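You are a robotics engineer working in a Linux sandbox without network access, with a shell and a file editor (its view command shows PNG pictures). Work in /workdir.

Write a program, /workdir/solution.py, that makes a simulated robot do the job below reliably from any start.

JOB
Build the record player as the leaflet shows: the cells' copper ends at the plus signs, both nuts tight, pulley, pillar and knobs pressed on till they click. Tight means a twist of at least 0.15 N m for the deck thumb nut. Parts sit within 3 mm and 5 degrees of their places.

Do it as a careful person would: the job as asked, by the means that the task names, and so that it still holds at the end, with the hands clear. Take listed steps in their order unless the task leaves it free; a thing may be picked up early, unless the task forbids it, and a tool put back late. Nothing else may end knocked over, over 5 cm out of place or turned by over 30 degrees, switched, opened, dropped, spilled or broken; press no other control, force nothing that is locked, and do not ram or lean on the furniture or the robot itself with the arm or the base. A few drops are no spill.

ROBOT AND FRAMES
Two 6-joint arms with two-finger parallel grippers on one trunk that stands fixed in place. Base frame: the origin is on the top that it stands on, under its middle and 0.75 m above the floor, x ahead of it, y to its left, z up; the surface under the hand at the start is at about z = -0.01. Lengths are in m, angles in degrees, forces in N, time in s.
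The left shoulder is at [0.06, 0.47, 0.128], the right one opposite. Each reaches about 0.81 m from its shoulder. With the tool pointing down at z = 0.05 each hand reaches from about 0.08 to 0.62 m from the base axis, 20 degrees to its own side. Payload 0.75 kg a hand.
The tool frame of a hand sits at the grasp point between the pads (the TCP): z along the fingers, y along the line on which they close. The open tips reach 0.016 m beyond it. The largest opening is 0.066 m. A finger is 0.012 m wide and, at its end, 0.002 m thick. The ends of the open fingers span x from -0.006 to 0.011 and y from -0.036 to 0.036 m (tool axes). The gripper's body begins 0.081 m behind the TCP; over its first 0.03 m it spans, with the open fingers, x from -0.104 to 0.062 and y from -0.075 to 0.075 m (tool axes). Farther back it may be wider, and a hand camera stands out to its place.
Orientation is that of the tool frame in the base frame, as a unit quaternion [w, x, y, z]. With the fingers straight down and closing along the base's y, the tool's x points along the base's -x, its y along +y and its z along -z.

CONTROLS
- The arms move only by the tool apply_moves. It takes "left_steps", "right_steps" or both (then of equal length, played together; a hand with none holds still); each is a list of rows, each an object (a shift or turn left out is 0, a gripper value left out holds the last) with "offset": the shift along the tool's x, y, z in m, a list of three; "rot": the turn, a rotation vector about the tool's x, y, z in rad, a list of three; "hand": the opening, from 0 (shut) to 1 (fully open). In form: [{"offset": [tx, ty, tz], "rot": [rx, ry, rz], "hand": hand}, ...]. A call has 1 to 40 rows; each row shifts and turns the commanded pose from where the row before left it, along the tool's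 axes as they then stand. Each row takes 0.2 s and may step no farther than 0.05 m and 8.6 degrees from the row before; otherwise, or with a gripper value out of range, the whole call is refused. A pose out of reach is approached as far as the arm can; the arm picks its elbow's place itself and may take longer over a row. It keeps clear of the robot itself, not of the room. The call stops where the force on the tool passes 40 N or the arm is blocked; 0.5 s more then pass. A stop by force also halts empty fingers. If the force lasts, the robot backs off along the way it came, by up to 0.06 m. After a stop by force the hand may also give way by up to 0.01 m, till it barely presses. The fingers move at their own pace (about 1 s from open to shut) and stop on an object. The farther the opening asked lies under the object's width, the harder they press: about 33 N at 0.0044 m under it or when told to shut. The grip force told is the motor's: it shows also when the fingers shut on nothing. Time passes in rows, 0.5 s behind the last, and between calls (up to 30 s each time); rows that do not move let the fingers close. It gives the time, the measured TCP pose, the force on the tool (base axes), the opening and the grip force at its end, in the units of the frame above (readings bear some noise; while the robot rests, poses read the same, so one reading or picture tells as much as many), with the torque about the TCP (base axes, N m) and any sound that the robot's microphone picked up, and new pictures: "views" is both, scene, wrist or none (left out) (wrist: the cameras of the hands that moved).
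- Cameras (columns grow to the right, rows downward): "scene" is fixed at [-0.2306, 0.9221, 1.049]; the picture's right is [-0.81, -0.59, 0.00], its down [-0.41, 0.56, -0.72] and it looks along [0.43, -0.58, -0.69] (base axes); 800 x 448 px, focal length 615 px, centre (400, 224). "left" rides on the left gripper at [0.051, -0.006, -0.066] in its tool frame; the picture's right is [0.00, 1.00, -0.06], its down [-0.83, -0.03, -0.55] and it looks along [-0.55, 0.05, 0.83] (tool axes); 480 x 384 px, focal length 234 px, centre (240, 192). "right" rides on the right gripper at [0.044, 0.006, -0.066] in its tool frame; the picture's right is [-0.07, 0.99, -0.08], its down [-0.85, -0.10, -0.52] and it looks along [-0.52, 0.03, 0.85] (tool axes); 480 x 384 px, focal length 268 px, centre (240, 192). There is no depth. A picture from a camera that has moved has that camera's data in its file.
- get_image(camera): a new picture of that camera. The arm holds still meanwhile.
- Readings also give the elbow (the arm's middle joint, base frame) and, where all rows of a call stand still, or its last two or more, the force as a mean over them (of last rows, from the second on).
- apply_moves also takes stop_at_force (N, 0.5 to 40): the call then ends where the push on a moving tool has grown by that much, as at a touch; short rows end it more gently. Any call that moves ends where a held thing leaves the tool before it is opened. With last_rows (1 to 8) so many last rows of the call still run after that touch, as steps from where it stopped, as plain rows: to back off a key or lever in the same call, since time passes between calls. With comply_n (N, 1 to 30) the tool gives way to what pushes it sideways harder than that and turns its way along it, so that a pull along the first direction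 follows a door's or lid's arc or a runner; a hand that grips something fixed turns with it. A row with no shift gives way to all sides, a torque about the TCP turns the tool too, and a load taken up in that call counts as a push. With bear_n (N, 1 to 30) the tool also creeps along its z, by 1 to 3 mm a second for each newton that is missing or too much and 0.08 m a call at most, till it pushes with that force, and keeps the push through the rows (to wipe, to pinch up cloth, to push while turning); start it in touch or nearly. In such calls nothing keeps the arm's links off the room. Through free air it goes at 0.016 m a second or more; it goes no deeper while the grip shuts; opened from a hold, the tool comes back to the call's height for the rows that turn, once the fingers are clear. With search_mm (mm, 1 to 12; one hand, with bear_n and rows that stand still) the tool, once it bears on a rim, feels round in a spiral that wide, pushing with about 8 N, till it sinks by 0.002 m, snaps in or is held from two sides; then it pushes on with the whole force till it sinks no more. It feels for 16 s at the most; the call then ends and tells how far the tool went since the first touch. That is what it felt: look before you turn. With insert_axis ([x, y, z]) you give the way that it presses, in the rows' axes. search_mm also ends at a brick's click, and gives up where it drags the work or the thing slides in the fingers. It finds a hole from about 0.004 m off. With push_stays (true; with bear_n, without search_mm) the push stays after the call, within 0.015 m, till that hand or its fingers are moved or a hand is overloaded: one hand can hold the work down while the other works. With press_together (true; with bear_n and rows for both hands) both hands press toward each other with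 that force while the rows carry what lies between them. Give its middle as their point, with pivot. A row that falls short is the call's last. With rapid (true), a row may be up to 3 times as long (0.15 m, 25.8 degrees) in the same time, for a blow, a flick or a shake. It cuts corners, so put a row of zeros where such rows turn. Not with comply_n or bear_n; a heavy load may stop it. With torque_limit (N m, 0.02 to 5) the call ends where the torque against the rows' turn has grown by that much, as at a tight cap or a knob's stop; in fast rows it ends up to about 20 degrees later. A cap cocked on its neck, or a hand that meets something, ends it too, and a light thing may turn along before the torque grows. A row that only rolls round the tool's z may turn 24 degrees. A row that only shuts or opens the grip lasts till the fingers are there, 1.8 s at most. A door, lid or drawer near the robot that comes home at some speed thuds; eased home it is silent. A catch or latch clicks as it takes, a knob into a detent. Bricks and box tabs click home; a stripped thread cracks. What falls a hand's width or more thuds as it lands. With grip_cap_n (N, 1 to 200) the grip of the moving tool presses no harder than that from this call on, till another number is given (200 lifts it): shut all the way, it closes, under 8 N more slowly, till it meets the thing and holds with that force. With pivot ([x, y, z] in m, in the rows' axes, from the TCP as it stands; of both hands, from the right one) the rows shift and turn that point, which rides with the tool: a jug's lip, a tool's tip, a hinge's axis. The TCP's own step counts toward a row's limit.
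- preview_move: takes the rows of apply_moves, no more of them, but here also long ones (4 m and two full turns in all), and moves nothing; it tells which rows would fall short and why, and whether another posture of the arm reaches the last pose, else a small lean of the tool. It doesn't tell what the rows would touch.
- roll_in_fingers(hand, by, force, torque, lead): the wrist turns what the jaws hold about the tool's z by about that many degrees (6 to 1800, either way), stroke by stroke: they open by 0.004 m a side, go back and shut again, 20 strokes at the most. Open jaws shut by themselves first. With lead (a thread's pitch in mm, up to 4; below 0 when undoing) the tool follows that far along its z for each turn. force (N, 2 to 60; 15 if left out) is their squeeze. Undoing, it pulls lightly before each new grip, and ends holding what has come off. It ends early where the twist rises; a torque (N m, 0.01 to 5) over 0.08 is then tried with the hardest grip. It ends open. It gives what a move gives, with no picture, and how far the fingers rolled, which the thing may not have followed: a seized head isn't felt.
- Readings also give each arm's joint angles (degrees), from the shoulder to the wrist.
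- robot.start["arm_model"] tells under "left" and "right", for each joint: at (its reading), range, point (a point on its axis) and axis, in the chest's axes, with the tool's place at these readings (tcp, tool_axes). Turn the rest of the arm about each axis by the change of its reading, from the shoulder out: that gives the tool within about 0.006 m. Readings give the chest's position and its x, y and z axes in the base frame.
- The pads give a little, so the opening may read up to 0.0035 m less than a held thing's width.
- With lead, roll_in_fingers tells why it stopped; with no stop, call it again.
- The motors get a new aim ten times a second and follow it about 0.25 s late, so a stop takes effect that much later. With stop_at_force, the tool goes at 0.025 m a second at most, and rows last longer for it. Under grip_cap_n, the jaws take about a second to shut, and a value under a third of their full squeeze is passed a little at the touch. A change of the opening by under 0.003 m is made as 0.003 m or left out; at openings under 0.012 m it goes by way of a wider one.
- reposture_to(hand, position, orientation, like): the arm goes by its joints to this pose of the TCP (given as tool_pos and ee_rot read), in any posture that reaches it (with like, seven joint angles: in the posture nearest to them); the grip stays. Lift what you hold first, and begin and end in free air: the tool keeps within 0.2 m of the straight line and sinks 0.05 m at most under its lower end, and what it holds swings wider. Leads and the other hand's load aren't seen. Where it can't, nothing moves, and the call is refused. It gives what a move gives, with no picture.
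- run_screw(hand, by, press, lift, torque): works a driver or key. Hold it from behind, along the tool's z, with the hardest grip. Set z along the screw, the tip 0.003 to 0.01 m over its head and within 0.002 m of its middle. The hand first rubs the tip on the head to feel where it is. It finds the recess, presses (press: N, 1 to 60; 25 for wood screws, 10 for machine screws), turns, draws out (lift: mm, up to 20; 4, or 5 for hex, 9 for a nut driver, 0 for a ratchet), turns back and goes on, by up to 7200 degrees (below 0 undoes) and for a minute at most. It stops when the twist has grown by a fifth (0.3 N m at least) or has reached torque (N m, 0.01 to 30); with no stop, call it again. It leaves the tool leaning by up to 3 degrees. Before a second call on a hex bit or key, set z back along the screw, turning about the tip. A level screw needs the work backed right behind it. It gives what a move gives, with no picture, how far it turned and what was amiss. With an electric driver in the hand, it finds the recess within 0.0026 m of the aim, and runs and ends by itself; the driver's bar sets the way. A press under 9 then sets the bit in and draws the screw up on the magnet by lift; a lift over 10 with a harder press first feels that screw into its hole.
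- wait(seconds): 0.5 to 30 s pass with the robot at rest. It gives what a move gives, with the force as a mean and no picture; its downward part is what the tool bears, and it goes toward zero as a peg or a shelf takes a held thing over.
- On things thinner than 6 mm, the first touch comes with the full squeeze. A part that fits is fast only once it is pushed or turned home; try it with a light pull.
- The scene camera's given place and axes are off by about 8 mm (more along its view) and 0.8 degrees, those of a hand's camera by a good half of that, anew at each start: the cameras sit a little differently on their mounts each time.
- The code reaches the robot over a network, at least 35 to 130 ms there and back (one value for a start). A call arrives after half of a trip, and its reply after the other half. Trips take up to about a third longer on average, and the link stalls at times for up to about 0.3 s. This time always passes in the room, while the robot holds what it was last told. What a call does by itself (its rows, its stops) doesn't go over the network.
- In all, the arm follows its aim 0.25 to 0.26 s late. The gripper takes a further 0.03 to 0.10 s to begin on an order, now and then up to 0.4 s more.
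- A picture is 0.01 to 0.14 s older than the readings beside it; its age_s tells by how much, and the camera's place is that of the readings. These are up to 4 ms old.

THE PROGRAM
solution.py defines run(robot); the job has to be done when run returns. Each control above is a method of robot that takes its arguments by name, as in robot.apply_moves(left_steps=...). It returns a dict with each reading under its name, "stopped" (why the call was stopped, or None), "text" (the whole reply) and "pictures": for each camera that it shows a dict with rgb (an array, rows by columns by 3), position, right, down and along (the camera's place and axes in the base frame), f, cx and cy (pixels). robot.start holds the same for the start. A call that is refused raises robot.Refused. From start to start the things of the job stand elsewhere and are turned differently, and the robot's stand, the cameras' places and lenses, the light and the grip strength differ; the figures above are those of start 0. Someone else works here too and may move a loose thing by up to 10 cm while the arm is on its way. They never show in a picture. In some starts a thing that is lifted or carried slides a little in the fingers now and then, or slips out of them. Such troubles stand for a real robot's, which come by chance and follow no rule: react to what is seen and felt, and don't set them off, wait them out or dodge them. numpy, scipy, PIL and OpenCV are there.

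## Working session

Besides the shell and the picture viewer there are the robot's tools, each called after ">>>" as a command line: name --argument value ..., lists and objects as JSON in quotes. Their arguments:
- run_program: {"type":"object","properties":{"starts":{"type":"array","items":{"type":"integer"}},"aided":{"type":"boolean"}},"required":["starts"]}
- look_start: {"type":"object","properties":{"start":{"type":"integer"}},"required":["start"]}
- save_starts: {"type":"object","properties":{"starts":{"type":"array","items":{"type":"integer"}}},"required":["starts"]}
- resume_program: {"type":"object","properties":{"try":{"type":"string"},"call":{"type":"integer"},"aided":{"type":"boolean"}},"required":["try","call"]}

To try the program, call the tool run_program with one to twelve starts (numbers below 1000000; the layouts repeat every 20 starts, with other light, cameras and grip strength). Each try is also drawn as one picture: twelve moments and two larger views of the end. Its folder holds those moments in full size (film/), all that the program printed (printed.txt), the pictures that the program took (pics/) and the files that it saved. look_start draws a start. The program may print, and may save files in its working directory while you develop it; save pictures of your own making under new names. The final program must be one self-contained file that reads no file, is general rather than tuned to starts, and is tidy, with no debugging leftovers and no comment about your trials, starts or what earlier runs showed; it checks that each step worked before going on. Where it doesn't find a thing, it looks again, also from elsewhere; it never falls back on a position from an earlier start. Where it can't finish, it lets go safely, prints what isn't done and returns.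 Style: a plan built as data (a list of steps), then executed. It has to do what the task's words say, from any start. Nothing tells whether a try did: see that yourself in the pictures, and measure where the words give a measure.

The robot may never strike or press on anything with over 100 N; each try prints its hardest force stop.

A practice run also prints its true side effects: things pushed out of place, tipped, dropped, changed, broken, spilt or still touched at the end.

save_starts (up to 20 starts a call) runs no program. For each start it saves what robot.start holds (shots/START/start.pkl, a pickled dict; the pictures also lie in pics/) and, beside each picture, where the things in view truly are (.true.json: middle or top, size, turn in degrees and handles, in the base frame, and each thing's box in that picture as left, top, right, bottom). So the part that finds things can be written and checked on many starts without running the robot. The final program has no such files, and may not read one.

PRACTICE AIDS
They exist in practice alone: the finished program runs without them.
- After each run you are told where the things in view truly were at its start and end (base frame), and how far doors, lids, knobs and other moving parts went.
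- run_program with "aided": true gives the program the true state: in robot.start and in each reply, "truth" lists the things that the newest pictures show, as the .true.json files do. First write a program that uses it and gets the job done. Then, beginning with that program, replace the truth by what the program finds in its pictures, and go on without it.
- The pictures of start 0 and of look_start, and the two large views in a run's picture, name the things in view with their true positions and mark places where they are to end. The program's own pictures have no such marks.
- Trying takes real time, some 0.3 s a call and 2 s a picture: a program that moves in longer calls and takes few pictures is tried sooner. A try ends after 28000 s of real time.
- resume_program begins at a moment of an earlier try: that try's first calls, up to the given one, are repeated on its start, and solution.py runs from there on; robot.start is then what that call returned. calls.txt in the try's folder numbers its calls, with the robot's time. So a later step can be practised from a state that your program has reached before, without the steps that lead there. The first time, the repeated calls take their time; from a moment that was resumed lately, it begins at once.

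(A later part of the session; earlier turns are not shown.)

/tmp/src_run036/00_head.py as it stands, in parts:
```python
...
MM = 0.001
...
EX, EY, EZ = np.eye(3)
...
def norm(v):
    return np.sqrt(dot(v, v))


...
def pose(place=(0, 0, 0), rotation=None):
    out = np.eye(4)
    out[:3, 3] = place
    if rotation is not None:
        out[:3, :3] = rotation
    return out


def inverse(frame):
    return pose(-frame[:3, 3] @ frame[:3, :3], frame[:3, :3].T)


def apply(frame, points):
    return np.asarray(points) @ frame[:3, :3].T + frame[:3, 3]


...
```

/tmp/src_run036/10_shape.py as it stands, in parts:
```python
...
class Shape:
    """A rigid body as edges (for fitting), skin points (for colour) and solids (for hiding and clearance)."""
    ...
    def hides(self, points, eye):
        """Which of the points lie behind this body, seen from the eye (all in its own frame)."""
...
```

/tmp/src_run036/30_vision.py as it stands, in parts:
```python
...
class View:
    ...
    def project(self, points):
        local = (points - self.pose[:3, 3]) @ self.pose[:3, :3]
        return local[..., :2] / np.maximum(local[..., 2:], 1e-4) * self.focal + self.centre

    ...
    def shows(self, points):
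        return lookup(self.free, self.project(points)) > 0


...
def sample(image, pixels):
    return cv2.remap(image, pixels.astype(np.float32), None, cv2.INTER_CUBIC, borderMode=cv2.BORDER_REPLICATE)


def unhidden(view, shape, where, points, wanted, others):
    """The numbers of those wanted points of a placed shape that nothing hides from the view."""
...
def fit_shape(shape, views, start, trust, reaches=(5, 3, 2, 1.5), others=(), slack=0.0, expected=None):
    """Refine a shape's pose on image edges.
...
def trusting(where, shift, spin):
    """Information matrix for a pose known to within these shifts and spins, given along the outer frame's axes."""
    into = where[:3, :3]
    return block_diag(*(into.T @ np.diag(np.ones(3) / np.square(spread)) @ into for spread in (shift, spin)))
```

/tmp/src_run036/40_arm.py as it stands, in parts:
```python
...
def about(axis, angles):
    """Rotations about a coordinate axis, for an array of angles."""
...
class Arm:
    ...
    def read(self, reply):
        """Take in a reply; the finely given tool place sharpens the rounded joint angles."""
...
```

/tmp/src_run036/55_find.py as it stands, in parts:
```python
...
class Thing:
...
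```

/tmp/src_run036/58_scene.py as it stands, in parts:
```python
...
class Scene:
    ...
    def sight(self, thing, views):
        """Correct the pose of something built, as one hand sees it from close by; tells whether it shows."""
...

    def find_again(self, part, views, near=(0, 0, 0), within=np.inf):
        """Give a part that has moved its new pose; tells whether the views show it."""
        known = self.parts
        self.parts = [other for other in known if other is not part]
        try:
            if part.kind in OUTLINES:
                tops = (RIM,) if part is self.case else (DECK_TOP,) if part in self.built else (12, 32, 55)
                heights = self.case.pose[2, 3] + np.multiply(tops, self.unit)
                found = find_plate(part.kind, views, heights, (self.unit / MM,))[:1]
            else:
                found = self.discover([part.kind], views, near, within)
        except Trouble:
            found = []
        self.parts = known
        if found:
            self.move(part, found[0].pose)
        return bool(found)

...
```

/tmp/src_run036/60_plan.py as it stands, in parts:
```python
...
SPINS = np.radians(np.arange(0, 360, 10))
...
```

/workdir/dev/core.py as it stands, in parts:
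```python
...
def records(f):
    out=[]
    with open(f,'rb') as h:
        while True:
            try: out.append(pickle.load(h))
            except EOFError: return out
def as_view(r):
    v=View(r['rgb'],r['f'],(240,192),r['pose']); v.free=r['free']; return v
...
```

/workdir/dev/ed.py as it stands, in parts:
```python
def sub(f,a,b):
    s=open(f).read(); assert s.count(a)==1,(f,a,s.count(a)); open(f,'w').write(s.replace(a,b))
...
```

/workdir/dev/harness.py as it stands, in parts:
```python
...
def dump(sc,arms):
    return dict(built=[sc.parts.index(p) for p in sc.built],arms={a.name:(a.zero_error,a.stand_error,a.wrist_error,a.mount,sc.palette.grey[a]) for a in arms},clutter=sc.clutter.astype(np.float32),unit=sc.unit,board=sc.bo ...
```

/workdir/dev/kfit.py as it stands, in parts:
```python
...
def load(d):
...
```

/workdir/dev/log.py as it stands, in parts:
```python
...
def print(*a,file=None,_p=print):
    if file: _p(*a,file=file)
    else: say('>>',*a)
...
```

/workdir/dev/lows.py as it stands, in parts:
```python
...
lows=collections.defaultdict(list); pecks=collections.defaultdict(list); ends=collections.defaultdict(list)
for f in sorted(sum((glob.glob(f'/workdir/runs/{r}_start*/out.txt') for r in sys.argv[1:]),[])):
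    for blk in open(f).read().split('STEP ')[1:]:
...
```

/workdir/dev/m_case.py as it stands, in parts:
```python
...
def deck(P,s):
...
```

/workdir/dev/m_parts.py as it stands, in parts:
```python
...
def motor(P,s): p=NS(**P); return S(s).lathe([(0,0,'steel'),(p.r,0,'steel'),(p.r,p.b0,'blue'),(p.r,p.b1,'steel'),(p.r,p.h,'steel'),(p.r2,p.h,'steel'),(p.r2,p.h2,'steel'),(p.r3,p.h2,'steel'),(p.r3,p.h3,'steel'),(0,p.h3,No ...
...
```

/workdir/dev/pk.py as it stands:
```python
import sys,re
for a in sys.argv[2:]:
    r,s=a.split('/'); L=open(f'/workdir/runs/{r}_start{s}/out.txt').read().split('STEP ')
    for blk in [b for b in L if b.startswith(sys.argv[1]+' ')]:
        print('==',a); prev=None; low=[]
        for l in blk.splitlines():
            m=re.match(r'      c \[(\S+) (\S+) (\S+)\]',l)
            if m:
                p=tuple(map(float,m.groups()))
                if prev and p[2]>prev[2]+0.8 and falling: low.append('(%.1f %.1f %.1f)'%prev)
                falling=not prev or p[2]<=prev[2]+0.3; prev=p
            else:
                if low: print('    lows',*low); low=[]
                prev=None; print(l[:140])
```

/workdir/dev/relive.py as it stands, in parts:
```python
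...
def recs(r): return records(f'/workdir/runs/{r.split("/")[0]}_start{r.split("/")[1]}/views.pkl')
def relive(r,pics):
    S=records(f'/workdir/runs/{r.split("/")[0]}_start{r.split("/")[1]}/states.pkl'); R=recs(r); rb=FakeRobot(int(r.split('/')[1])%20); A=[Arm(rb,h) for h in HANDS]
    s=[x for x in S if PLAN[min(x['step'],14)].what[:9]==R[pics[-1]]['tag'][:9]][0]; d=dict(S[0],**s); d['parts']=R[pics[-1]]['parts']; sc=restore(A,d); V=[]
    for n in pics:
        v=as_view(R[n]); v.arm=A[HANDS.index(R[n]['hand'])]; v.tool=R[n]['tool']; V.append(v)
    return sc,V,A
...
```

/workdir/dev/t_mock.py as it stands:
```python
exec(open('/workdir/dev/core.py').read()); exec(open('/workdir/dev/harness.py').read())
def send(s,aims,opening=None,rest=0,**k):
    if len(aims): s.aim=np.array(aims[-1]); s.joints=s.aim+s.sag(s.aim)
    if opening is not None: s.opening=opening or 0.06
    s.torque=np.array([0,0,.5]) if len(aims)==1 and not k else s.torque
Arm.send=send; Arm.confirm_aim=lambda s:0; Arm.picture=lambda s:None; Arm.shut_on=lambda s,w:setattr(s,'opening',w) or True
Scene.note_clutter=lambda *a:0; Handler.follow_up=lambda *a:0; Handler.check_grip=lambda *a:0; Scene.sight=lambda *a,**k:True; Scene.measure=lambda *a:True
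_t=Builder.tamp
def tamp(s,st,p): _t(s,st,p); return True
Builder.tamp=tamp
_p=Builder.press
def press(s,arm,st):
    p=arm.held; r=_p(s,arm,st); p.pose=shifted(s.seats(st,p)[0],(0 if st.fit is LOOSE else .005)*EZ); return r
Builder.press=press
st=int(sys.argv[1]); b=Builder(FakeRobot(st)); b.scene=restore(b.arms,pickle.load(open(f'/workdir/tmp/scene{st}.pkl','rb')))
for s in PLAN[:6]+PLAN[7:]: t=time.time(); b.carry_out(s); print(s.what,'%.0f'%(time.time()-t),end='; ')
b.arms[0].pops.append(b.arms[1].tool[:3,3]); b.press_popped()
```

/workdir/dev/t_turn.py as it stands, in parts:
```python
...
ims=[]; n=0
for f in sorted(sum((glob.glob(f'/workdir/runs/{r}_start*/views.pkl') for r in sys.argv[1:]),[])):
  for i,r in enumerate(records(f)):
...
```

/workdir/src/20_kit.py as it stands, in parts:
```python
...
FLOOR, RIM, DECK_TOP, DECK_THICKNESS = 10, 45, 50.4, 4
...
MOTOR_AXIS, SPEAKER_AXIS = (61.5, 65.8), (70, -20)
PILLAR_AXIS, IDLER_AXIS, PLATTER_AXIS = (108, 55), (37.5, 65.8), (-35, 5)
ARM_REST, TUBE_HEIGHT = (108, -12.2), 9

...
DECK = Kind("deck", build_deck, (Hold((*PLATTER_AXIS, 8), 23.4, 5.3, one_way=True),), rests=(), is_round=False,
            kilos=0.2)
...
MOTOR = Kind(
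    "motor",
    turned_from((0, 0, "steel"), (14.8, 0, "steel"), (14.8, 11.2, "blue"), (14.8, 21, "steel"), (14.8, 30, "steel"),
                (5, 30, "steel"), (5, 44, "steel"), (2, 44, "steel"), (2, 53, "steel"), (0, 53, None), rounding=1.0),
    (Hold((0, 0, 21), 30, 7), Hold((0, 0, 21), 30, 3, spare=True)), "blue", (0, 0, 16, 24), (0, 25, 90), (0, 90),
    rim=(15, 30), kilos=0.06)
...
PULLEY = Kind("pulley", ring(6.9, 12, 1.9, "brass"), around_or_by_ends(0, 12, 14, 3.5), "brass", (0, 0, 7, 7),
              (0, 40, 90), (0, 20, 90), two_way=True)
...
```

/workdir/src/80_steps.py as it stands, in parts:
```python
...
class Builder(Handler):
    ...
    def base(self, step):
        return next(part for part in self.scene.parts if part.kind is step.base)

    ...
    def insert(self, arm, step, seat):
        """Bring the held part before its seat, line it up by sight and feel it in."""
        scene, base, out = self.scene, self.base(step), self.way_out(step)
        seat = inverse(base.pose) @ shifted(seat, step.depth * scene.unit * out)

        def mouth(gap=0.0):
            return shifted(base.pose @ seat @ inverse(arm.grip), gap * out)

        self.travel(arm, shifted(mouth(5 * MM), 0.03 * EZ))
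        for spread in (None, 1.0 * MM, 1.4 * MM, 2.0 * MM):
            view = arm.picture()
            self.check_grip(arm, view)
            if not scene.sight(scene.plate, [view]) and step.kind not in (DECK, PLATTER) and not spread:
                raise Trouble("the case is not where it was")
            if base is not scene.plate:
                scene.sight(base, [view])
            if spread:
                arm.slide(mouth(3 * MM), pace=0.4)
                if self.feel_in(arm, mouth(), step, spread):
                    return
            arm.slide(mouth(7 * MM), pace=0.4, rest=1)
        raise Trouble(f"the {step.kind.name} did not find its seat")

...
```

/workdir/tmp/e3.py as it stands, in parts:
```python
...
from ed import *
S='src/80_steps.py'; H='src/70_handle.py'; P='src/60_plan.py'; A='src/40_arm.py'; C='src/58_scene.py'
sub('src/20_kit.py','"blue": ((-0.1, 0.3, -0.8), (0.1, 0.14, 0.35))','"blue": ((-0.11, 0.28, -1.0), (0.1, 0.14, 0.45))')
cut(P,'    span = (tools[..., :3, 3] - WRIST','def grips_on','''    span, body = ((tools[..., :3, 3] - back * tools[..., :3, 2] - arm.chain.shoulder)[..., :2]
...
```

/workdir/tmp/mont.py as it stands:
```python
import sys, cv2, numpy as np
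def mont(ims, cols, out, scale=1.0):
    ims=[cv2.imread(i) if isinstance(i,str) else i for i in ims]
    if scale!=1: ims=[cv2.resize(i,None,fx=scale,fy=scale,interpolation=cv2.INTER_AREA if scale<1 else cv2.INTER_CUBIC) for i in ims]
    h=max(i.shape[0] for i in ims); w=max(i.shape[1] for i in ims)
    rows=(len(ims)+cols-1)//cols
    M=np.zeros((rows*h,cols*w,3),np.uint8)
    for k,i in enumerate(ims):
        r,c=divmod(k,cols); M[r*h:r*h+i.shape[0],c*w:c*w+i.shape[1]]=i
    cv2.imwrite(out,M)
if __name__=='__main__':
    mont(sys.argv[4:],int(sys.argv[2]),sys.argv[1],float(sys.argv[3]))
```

View /workdir/tmp/b.png

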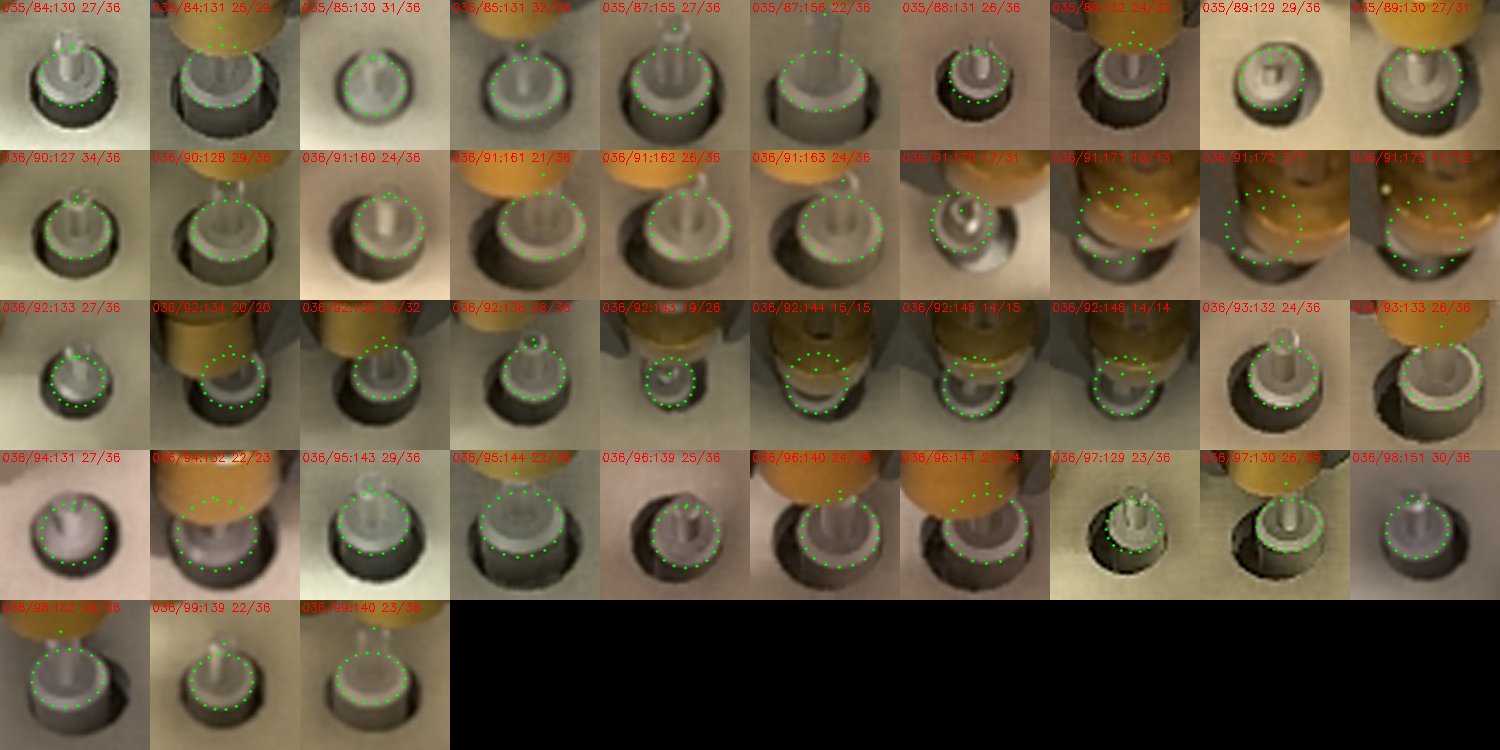

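```bash
cd /workdir && cat > /tmp/t3.py <<'EOF'
exec(open('/workdir/dev/core.py').read())
import re
D=pickle.load(open('/workdir/tmp/pul.pkl','rb'))
if 'went' not in D[0]:
  for d in D:
    u=d['unit']; r=d['r']; dr=f'/workdir/runs/{r.replace("/","_start")}'
    R=records(dr+'/views.pkl'); P=dict(R[d['near'][-1]+1]['parts'])
    old=apply(inverse(P['deck'])@P['motor'],np.array([0,0,53.])*u)[:2]-np.multiply(MOTOR_AXIS,u)
    blk=[b for b in open(dr+'/out.txt').read().split('STEP ') if b.startswith('8 ')][0]
    off=np.array(re.findall(r'\n  IN pecks \d+ at \[(\S+) (\S+) (\S+)\]',blk)[-1],float)*MM
    d['old']=old; d['went']=old+(off@P['deck'][:3,:3])[:2]; d['holes']=[]
    for R in d['views']:
        v=as_view(R); P=dict(R['parts']); deck=DECK.build(Shape(u/MM)); pul=Thing(None,PULLEY.build(Shape(u/MM)),R['tool']@R['grip'])
        dp=fit_shape(deck,[v],P['deck'],trusting(P['deck'],1.5*MM,np.radians([.02,.02,.3])),(7,5,3,2),[pul]).pose
        d['holes'].append(dp@pose(np.array([*MOTOR_AXIS,FLOOR-DECK_TOP])*u))
  pickle.dump(D,open('/workdir/tmp/pul.pkl','wb'))
def boss(view,hole,u,others,ri,ro,h,sat,lim=2.2):
    spokes=about(2,np.radians(np.arange(0,360,10)))[:,:,0]
    shifts=np.array([(x,y,0) for x,y in itertools.product(np.arange(-22,23)*.1*MM,repeat=2) if np.hypot(x,y)<lim*MM])
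    inner,outer=(apply(hole,(r*spokes+h*EZ)*u+shifts[:,None]) for r in (ri,ro))
    mid=apply(hole,(4.7*spokes+h*EZ)*u)
    seen=view.shows(mid)
    for o in others: seen&=~o.hides(mid,view.pose[:3,3])
    light=np.log(view.rgb.mean(-1,dtype=np.float32)+8)
    c=(sample(light,view.project(inner))-sample(light,view.project(outer)))[:,seen]
    s=np.tanh(c/sat).sum(1)
    return shifts[s.argmax()][:2] if seen.mean()>.6 else None
rms=lambda x:np.sqrt(np.mean(norm(np.array(x))**2))/MM
print('centre',rms([d['went'] for d in D]),'old',rms([d['went']-d['old'] for d in D]))
for d in D:
    d['V']=[as_view(R) for R in d['views']]; d['O']=[Thing(None,PULLEY.build(Shape(d['unit']/MM)),R['tool']@R['grip']) for R in d['views']]
for ri,ro,h,sat in itertools.product((3.9,4.4),(5.5,5.9),(43.2,44,44.6),(.3,1)):
    E=[];C=[];W=[]
    for d in D:
        e=[boss(v,H,d['unit'],[o],ri,ro,h,sat) for v,H,o in zip(d['V'],d['holes'],d['O'])]
        if e[0] is not None and e[1] is not None: C.append(e[1]-e[0])
        e=[x for x in e if x is not None]; E.append(e[-1] if e else np.zeros(2)); W.append(d['went'])
    E=np.array(E);W=np.array(W)
    print(ri,ro,h,sat,'far-near %.2f went %.2f gain %.2f worst %.1f'%(rms(C),rms(W-E),(W*E).sum()/(E*E).sum(),norm(W-E).max()/MM),'bias',(W-E).mean(0)/MM)
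EOF
python3 /tmp/t3.py
```

```text
centre 1.289749912842619 old 1.4423323603020555
3.9 5.5 43.2 0.3 far-near 0.84 went 1.19 gain 0.58 worst 2.7 bias [-0.05 -0.42]
3.9 5.5 43.2 1 far-near 0.42 went 1.11 gain 0.67 worst 2.5 bias [-0.06 -0.22]
3.9 5.5 44 0.3 far-near 0.74 went 1.19 gain 0.58 worst 2.9 bias [-0.27 -0.12]
3.9 5.5 44 1 far-near 0.37 went 1.22 gain 0.56 worst 2.6 bias [-0.31  0.08]
3.9 5.5 44.6 0.3 far-near 0.70 went 1.34 gain 0.47 worst 3.0 bias [-0.45  0.13]
3.9 5.5 44.6 1 far-near 0.37 went 1.44 gain 0.40 worst 2.7 bias [-0.47  0.31]
3.9 5.9 43.2 0.3 far-near 0.93 went 1.23 gain 0.54 worst 2.2 bias [-0.09 -0.31]
3.9 5.9 43.2 1 far-near 0.53 went 1.14 gain 0.65 worst 2.3 bias [-0.11  0.02]
3.9 5.9 44 0.3 far-near 0.93 went 1.26 gain 0.52 worst 2.6 bias [-0.32 -0.05]
3.9 5.9 44 1 far-near 0.50 went 1.35 gain 0.46 worst 2.4 bias [-0.34  0.3 ]
3.9 5.9 44.6 0.3 far-near 0.78 went 1.50 gain 0.39 worst 2.7 bias [-0.49  0.24]
3.9 5.9 44.6 1 far-near 0.37 went 1.59 gain 0.33 worst 2.5 bias [-0.5   0.51]
4.4 5.5 43.2 0.3 far-near 0.70 went 1.14 gain 0.62 worst 2.4 bias [-0.02 -0.44]
4.4 5.5 43.2 1 far-near 0.33 went 1.12 gain 0.66 worst 2.4 bias [ 0.   -0.33]
4.4 5.5 44 0.3 far-near 0.67 went 1.12 gain 0.63 worst 2.4 bias [-0.23 -0.13]
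4.4 5.5 44 1 far-near 0.28 went 1.16 gain 0.62 worst 2.5 bias [-0.22 -0.05]
4.4 5.5 44.6 0.3 far-near 0.64 went 1.26 gain 0.52 worst 2.4 bias [-0.37  0.09]
4.4 5.5 44.6 1 far-near 0.29 went 1.31 gain 0.48 worst 2.6 bias [-0.39  0.17]
4.4 5.9 43.2 0.3 far-near 0.75 went 1.22 gain 0.55 worst 2.3 bias [ 0.1  -0.34]
4.4 5.9 43.2 1 far-near 0.60 went 1.14 gain 0.64 worst 2.2 bias [ 0.04 -0.28]
4.4 5.9 44 0.3 far-near 0.66 went 1.18 gain 0.59 worst 2.1 bias [-0.15 -0.06]
4.4 5.9 44 1 far-near 0.54 went 1.12 gain 0.65 worst 2.3 bias [-0.2  -0.04]
4.4 5.9 44.6 0.3 far-near 0.58 went 1.30 gain 0.50 worst 2.2 bias [-0.35  0.19]
4.4 5.9 44.6 1 far-near 0.36 went 1.32 gain 0.48 worst 2.5 bias [-0.33  0.23]
```

```bash
cd /workdir && grep -n "^SPINS\|^PITCHES\|^GRID\|^PLAY\|^HOVER" src/*.py && cat > /tmp/e.py <<'EOF'
exec(open('dev/ed.py').read())
f='src/58_scene.py'
sub(f,'''    def find_again(self''','''    def sight_boss(self, motor, view):
        """The motor has play in the deck's hole: it stands where its boss is brightest against the gap round it."""
        centred = self.deck.pose @ pose(np.multiply((*MOTOR_AXIS, FLOOR - DECK_TOP), self.unit))
        rim, gap = ((radius * about(2, SPINS)[:, :, 0] + BOSS_TOP * EZ) * self.unit for radius in (4.4, 5.5))
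        held = Thing(None, view.arm.held.shape, view.tool @ view.arm.grip)
        shown = unhidden(view, motor.shape, centred, rim, True, [held])
        if len(shown) > 0.6 * len(rim):
            shifts = np.array([(x, y, 0) for x, y in itertools.product(range(-20, 21), repeat=2)]) * 0.1 * MM
            light = np.log(view.rgb.mean(-1, dtype=np.float32) + 8)
            rim, gap = (sample(light, view.project(apply(centred, ring[shown] + shifts[:, None]))).sum(1)
                        for ring in (rim, gap))
            motor.pose = centred @ pose(shifts[np.argmax(rim - gap)])

    def find_again(self''')
sub('src/20_kit.py','ARM_REST, TUBE_HEIGHT = (108, -12.2), 9','ARM_REST, TUBE_HEIGHT, BOSS_TOP = (108, -12.2), 9, 43.7')
sub('src/80_steps.py','''            if base is not scene.plate:
                scene.sight(base, [view])''','''            if base.kind is MOTOR:
                scene.sight_boss(base, view)
            elif base is not scene.plate:
                scene.sight(base, [view])''')
EOF
python3 /tmp/e.py; sed -i 's/for ring in (rim, gap))/for circle in (rim, gap))/; s/apply(centred, ring\[shown\]/apply(centred, circle[shown]/' src/58_scene.py
cat > /tmp/t4.py <<'EOF'
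exec(open('/workdir/dev/relive.py').read())
for r,ns in (('036/91',(160,161,162,170,171,173)),('036/92',(133,134,135,143,144))):
  for n in ns:
    sc,(v,),A=relive(r,(n,)); R=recs(r)[n]; m=next(p for p in sc.parts if p.kind is MOTOR); v.arm.held=next(p for p in sc.parts if p.kind is PULLEY); v.arm.grip=R['grip']
    sc.sight(sc.plate,[v]); a=m.pose; t=time.time(); sc.sight_boss(m,v)
    print(r,n,m.pose is not a,(inverse(sc.deck.pose)@m.pose)[:3,3]/sc.unit-(*MOTOR_AXIS,0),'%.2f'%(time.time()-t))
EOF
python3 /tmp/t4.py
```

```text
src/55_find.py:5:GRID_STEP = 3 * MM
src/55_find.py:6:GRID = np.stack(np.meshgrid(np.arange(-0.06, 0.74, GRID_STEP), np.arange(-0.66, 0.66, GRID_STEP), [0.0],
src/60_plan.py:6:PITCHES = np.radians(np.add.outer((-180, -90, 0, 90), SLANTS)).ravel()
src/60_plan.py:7:SPINS = np.radians(np.arange(0, 360, 10))
src/60_plan.py:8:PLAY = 10 * MM          # how much wider than a part the fingers open
src/60_plan.py:9:HOVER = 25 * MM
036/91 160 True [  1.23   0.92 -40.4 ] 0.01
036/91 161 True [  1.02   1.23 -40.4 ] 0.01
036/91 162 True [  0.82   0.82 -40.4 ] 0.01
036/91 170 True [  1.23   1.02 -40.4 ] 0.01
036/91 171 False [ -0.79  -1.35 -40.41] 0.00
036/91 173 False [ -1.17  -1.54 -40.41] 0.00
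036/92 133 True [  0.64   0.32 -40.4 ] 0.01
036/92 134 True [  0.96   0.64 -40.4 ] 0.01
036/92 135 True [  0.96   0.96 -40.4 ] 0.01
036/92 143 True [  1.17   0.64 -40.4 ] 0.01
036/92 144 False [ -1.59  -1.29 -40.4 ] 0.00
```

```bash
cd /workdir && python3 dev/lows.py 035 036; python3 dev/pk.py 13 036/92 036/93 | cut -c1-200 | head -80; python3 dev/pk.py 7 036/99 | cut -c1-200 | head -40
```

```text
0 pecks 1111111111111111111 
   lows -2.1 0.3 0.3 
   ends -3.4 -4.4 -4.5 -4.5 -4.6 -4.6 -4.8 -4.8 -5.0 -5.0 -5.1 -5.2 -5.2 -5.3 -5.4 -5.4 -5.4 -5.4 -5.8
1 pecks 1112111111311111111 
   lows 0.4 0.4 0.5 0.8 1.8 
   ends -7.9 -8.0 -8.2 -8.2 -8.3 -8.4 -8.4 -8.4 -8.4 -8.4 -8.5 -8.6 -8.6 -8.8 -8.8 -8.8 -8.9 -8.9 -8.9
2 pecks 1111111111111111111 
   lows -2.1 0.5 1.1 
   ends -0.1 -1.4 -2.2 -2.2 -2.3 -3.1 -3.2 -3.3 -3.3 -3.4 -3.5 -3.6 -4.2 -4.2 -4.2 -4.4 -4.5 -4.7 -5.5
3 pecks 1111111111111111111 
   lows 0.2 
   ends -2.6 -3.0 -3.1 -3.1 -3.2 -3.3 -3.4 -3.6 -3.8 -3.8 -3.9 -3.9 -4.1 -4.2 -4.5 -4.8 -4.8 -5.3 -7.3
4 pecks 1111111111111111211 
   lows -8.5 0.1 0.5 0.7 
   ends -11.3 -14.9 -15.0 -15.0 -15.0 -15.5 -15.6 -15.7 -15.7 -15.7 -15.8 -15.8 -15.8 -15.9 -15.9 -16.0 -16.0 -16.2 -16.2
5 pecks 1113211111211111171 
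   lows -1.4 -1.2 -1.1 -1.1 -1.0 -0.9 -0.6 -0.6 -0.5 -0.4 0.4 0.5 
   ends -5.4 -5.6 -5.8 -5.9 -5.9 -6.0 -6.1 -6.2 -6.5 -6.6 -6.6 -6.6 -6.7 -6.8 -6.9 -6.9 -7.1 -7.2 -7.6
6 pecks 1113311111113121211 
   lows -3.0 -2.9 -1.1 -1.0 -0.3 -0.0 -0.0 0.6 
   ends -5.3 -5.5 -5.6 -6.0 -6.3 -6.3 -6.5 -6.7 -6.8 -7.0 -7.1 -7.1 -7.2 -7.4 -7.5 -7.5 -7.5 -7.7 -9.5
7 pecks 111111111111111141XX3 
   lows -2.7 -1.7 -1.3 -1.2 -1.2 -1.1 -1.0 -0.8 -0.8 -0.8 -0.7 -0.7 -0.7 -0.6 -0.5 -0.5 -0.5 -0.4 -0.4 -0.4 0.5 
   ends -8.2 -9.1 -9.3 -9.4 -9.6 -9.8 -9.8 -10.2 -10.3 -10.3 -10.4 -10.5 -10.5 -10.6 -10.7 -10.9 -11.1 -11.2 -12.1
8 pecks 1141142131XXXXX5XXXXX5112X1647 
   lows -2.2 -2.0 -2.0 -1.9 -1.9 -1.8 -1.8 -1.8 -1.7 -1.6 -1.6 -1.6 -1.5 -1.5 -1.5 -1.5 -1.4 -1.4 -1.4 -1.4 -1.4 -1.3 -1.3 -1.3 -1.3 -1.3 -1.3 -1.3 -1.3 -1.3 -1.2 -1.2 -1.2 -1.2 -1.2 -1.2 -1.2 -1.2 -1.1 -1.1 -1.1 -1.1 -1.0 -1.0 -1.0 -1.0 -1.0 -1.0 -0.9 -0.9 -0.9 -0.9 -0.9 -0.9 -0.9 -0.9 -0.9 -0.9 -0.9 -0.9 -0.8 -0.8 -0.8 -0.8 -0.8 -0.8  
   ends -7.3 -8.0 -8.4 -8.4 -8.4 -8.4 -8.5 -9.0 -9.1 -9.2 -9.4 -9.5 -12.2 -12.3 -12.4 -13.4 -13.6 -13.9 -16.6
9 pecks 1311111111111121121 
   lows -2.7 -1.3 -0.9 -0.5 0.2 0.4 1.8 
   ends -9.2 -9.3 -9.3 -9.3 -9.3 -9.5 -9.5 -9.6 -10.0 -10.0 -10.2 -10.2 -10.2 -10.3 -10.9 -11.2 -11.4 -11.4 -13.5
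10 pecks 2111211212211111261 
   lows -2.4 -2.4 -1.3 -0.9 -0.7 -0.7 -0.6 -0.6 -0.6 -0.5 -0.4 
   ends -8.8 -9.2 -9.3 -9.4 -9.5 -9.5 -9.7 -9.8 -9.9 -10.2 -10.2 -10.2 -10.6 -10.7 -11.0 -11.5 -12.1 -12.4 -13.0
11 pecks 2211111111211111111 
   lows 0.4 
   ends -6.0 -6.7 -8.1 -8.5 -8.7 -8.7 -8.8 -8.8 -8.9 -8.9 -8.9 -8.9 -9.0 -9.0 -9.0 -9.1 -9.1 -9.3 -9.4
12 pecks 1111112111111221111 
   lows -0.7 -0.1 0.4 0.6 1.0 
   ends -8.7 -8.9 -8.9 -9.0 -9.0 -9.1 -9.1 -9.1 -9.2 -9.3 -9.4 -9.4 -9.4 -9.5 -9.6 -9.6 -9.8 -9.8 -10.0
13 pecks 1211111111131X1511111 
   lows -4.3 -3.9 -3.9 -3.8 -3.8 -3.7 -3.7 -3.5 -0.5 -0.5 -0.2 0.5 0.9 1.2 1.3 1.8 
   ends -10.7 -12.4 -12.9 -13.5 -13.9 -13.9 -14.0 -14.1 -14.1 -14.3 -14.4 -14.4 -14.5 -14.5 -14.5 -14.7 -14.7 -14.7 -14.9 -15.2
14 pecks 111111111142112131 
   lows -1.6 -1.5 -1.4 -1.1 -0.9 -0.9 -0.9 -0.5 -0.1 0.1 0.5 
   ends 
== 036/92
13 tone arm on the pillar and in its rest call 1416 t 2146.8 real 4588
  measure tone arm  0.65 moved [0.5 0.1 0.0] tilt 0 pic 174
    follow [0.5 -0.4 0.0] 0.19 pic 175
  picked right lean 21 off [0.4 -0.0 0.3] w 15.4/16.9 33N
    grip moved [-0.3 -0.1 -0.7] [-0.3 -0.1 -0.5] pic 176
    sight deck 0.79 [-0.1 -0.6 -0.4]
    grip moved [-0.0 0.2 -0.0] [0.1 -0.0 -0.2] pic 177
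    sight deck 0.76 [1.0 -0.2 -0.8]
    lows (3.4 2.5 1.2)
  IN pecks 3 at [-0.1 0.7 -4.6] lean 22
  bore 7.0  went 7.8 left 4.6 F 8
    sight deck 0.79 [-0.3 0.6 1.2]
  measure tone arm FAILED 0.17 moved [0.0 0.0 0.0] tilt 2 pic 179
  find_again tone arm True moved [1.0 6.9 -1.8] pic 183
    sight deck 0.70 [-0.4 -0.4 0.1]
  measure tone arm  0.55 moved [0.0 -0.2 -0.0] tilt 5 pic 185
    follow [-0.4 -0.5 0.0] 0.23 pic 186
  picked right lean 5 off [-0.0 0.0 0.6] w 15.7/16.9 33N
    grip moved [-0.2 -0.0 -0.3] [-0.0 0.8 0.2] pic 187
    sight deck 0.82 [0.3 0.4 -0.2]
    grip moved [-0.1 0.1 0.0] [0.0 -0.1 -1.2] pic 188
    sight deck 0.86 [-0.3 -0.0 -0.3]
  IN pecks 1 at [-0.2 -0.0 -8.4] lean 2
  bore 7.0  went 5.7 left 3.3 F 9
    sight deck 0.77 [0.1 -0.1 0.4]
  measure tone arm  0.49 moved [-0.1 0.3 1.1] tilt 1 pic 190
  rise -0.0
  truth tone arm [106.0 14.6 76.5] tilt 0 yaw -92.0 case [0.414, 0.004] -91.0
>> Done: tone arm on the pillar and in its rest
== 036/92
13 tone arm on the pillar and in its rest call 1541 t 2409.3 real 5068
    sight deck 0.77 [-0.6 0.2 1.2]
  measure tone arm  0.50 moved [-0.1 0.3 1.0] tilt 0 pic 197
  rise -0.1
  truth tone arm [106.0 13.5 76.5] tilt 0 yaw -92.0 case [0.414, 0.004] -91.0
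    sight deck 0.74 [-0.1 0.3 0.1]
  measure counterweight  0.76 moved [0.6 -0.1 -1.3] tilt 90 pic 199
  rise 0.2
  truth counterweight [107.0 77.3 75.4] tilt 8 yaw -92.0 case [0.414, 0.004] -91.0
>> Done: counterweight on the tone arm
END 1550 t 2435.2 cpu 289
== 036/93
13 tone arm on the pillar and in its rest call 1064 t 1723.7 real 3430
  measure tone arm  0.35 moved [-1.7 -4.1 0.8] tilt 1 pic 173
>> tone arm on the pillar and in its rest: the tone arm is not where it was; looking again
  measure deck  0.49 moved [-0.6 0.3 -0.2] tilt 0 pic 176
  measure tone arm  0.42 moved [1.1 0.8 -0.2] tilt 0 pic 178
    follow [0.1 1.2 0.5] 0.30 pic 179
  picked right lean 7 off [1.5 -0.0 -1.1] w 16.7/17.7 27N
    grip moved [0.5 0.0 0.0] [0.1 0.5 -0.0] pic 180
    sight deck 0.83 [0.6 -0.2 0.5]
    grip moved [0.8 0.2 0.1] [0.2 -0.0 0.1] pic 181
    sight deck 0.74 [0.2 0.1 -0.2]
    lows (0.6 -0.5 -3.5) (1.2 -0.0 -3.7) (1.0 -0.3 -3.8) (1.1 -0.0 -3.7) (1.5 0.1 -3.9) (0.8 -0.1 -3.8) (0.2 -0.6 1.3) (1.1 -0.1 -3.9) (0.0 -0.2 1.8) (0.6 -0.3 -4.3)
  NOT IN pecks 8 at [0.7 0.0 -4.1] lean 9
    grip moved [-1.1 -0.1 6.7] [-0.0 0.8 0.0] pic 182
    sight deck 0.69 [0.1 -0.1 -0.1]
  IN pecks 1 at [0.3 -0.5 -6.8] lean 8
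  bore 7.0  went 3.9 left 7.2 F 3
    sight deck 0.77 [-0.5 -0.1 -0.0]
  measure tone arm  0.50 moved [-0.7 0.4 -3.3] tilt 0 pic 184
  rise -0.2
  truth tone arm [107.1 12.4 76.3] tilt 0 yaw -80.0 case [0.406, -0.019] -79.0
>> Done: tone arm on the pillar and in its rest
== 036/93
13 tone arm on the pillar and in its rest call 1219 t 1982.7 real 4008
    sight deck 0.81 [-0.5 0.4 1.0]
  measure tone arm  0.49 moved [-0.3 0.5 1.1] tilt 1 pic 191
  rise 0.1
  truth tone arm [106.1 12.6 76.3] tilt 0 yaw -80.0 case [0.406, -0.019] -79.0
    sight deck 0.84 [-0.0 0.3 0.2]
  measure counterweight  0.75 moved [0.8 0.1 -1.4] tilt 90 pic 193
  rise -0.1
  truth counterweight [107.2 76.6 76.3] tilt 1 yaw 100.0 case [0.406, -0.019] -79.0
>> Done: counterweight on the tone arm
END 1228 t 2010.5 cpu 219
== 036/99
7 pillar pressed in call 907 t 1349.2 real 2890
  measure pillar  0.31 moved [-1.8 -0.1 1.3] tilt 82 pic 122
    follow [-0.3 -0.0 -0.0] 0.23 pic 127
  picked right lean 4 off [-0.7 0.0 -1.2] w 20.2/21.7 30N
  put down at [267.5 -108.8 15.1] tilt 90
    grip moved [0.2 -0.0 -0.0] [0.0 -0.1 0.0] pic 128
  measure pillar  0.35 moved [-0.8 -0.3 -0.4] tilt 90 pic 130
    follow [0.3 -0.5 0.3] 0.28 pic 131
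  picked left lean 45 off [1.1 0.0 0.2] w 20.2/21.7 30N
    grip moved [-0.4 -0.1 0.1] [-0.1 0.7 0.1] pic 132
    sight deck 0.71 [0.4 -0.6 -0.3]
    grip moved [0.0 -0.3 -0.2] [-0.3 -0.6 0.3] pic 133
    sight deck 0.63 [-0.1 0.3 0.0]
    lows (2.4 -2.0 -0.4) (-1.2 2.0 -1.7) (-0.7 0.4 -0.5) (-1.4 0.7 -0.6) (-0.1 2.2 -1.3) (-0.3 2.0 -0.7) (0.3 1.9 -0.8)
  NOT IN pecks 8 at [1.4 0.4 -0.5] lean 45
    grip moved [0.1 -0.0 -0.4] [-0.1 0.4 0.1] pic 134
    sight deck 0.62 [0.2 0.1 0.1]
    lows (1.1 -1.8 -0.4) (0.9 -1.4 -0.5) (-0.8 -0.9 -0.7) (1.3 -0.5 -0.7) (0.1 -0.4 -0.8) (-0.9 -1.9 -0.8) (-0.0 0.4 -1.2)
  NOT IN pecks 8 at [3.8 -0.0 -0.7] lean 46
    grip moved [-0.1 -0.0 -0.2] [0.0 1.7 -0.0] pic 135
    sight deck 0.60 [0.3 -0.1 -0.1]
    lows (2.2 -2.2 -0.5) (-0.2 0.2 -1.2)
  IN pecks 3 at [-1.6 1.2 -3.9] lean 47
   TEXT heard: snap
  bore 30.0 click went 5.4 left 4.6 F 18
>> Done: pillar pressed in
```

```bash
cd /workdir && timeout 550 python3 dev/t_mock.py 4 | tail -3; cat dev/build.sh; cat full.py; bash dev/build.sh dev/harness.py dev/log.py full.py && rm -rf /tmp/src_run037 && cp -r src /tmp/src_run037; df -h /workdir | tail -1
```

```text
speaker in its ring 1; motor in its ring 1; first cell, copper end at the plus sign 1; second cell, copper end at the plus sign 1; deck over the studs 1; first nut tight 2; pillar pressed in 1; cd /workdir; python3 - "$@" <<'PY'
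import glob,sys
open('solution.py','w').write('\n\n\n'.join(open(f).read().strip('\n') for f in sorted(glob.glob('src/*.py'))+sys.argv[1:])+'\n')
PY
_run=run
def run(robot):
    _run(Tap(robot)); say('END',CTX['n'],'t',CTX['t'],'cpu %d'%time.process_time())
/dev/vda        252G   18G   64G  23% /
Traceback (most recent call last):
  File "/workdir/dev/t_mock.py", line 16, in <module>
    for s in PLAN[:6]+PLAN[7:]: t=time.time(); b.carry_out(s); print(s.what,'%.0f'%(time.time()-t),end='; ')
                                               ~~~~~~~~~~~^^^
  File "/workdir/src/80_steps.py", line 138, in carry_out
    home, proofs = self.bring(step, part), 0
                   ~~~~~~~~~~^^^^^^^^^^^^
  File "/workdir/src/80_steps.py", line 192, in bring
    self.insert(arm, step, self.best_turn(arm, self.seats(step, part), leave, easy_lean))
    ~~~~~~~~~~~^^^^^^^^^^^^^^^^^^^^^^^^^^^^^^^^^^^^^^^^^^^^^^^^^^^^^^^^^^^^^^^^^^^^^^^^^^
  File "/workdir/src/80_steps.py", line 211, in insert
    scene.sight_boss(base, view)
    ~~~~~~~~~~~~~~~~^^^^^^^^^^^^
  File "/workdir/src/58_scene.py", line 188, in sight_boss
    held = Thing(None, view.arm.held.shape, view.tool @ view.arm.grip)
                       ^^^^^^^^
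AttributeError: 'NoneType' object has no attribute 'arm'
```

```bash
cd /workdir && grep -n "sight" dev/t_mock.py; sed -i 's/^Builder.press=press$/Builder.press=press; Scene.sight_boss=lambda *a:None/' dev/t_mock.py; timeout 550 python3 dev/t_mock.py 4 | tail -3; echo; grep -c sight_boss solution.py
```

```text
7:Scene.note_clutter=lambda *a:0; Handler.follow_up=lambda *a:0; Handler.check_grip=lambda *a:0; Scene.sight=lambda *a,**k:True; Scene.measure=lambda *a:True
speaker in its ring 1; motor in its ring 1; first cell, copper end at the plus sign 1; second cell, copper end at the plus sign 1; deck over the studs 2; first nut tight 3; pillar pressed in 1; pulley pressed on 2; first knob pressed on 2; second knob pressed on 2; idler on its pin 1; platter on its boss 2; tone arm on the pillar and in its rest 1; counterweight on the tone arm 1; 
2
```

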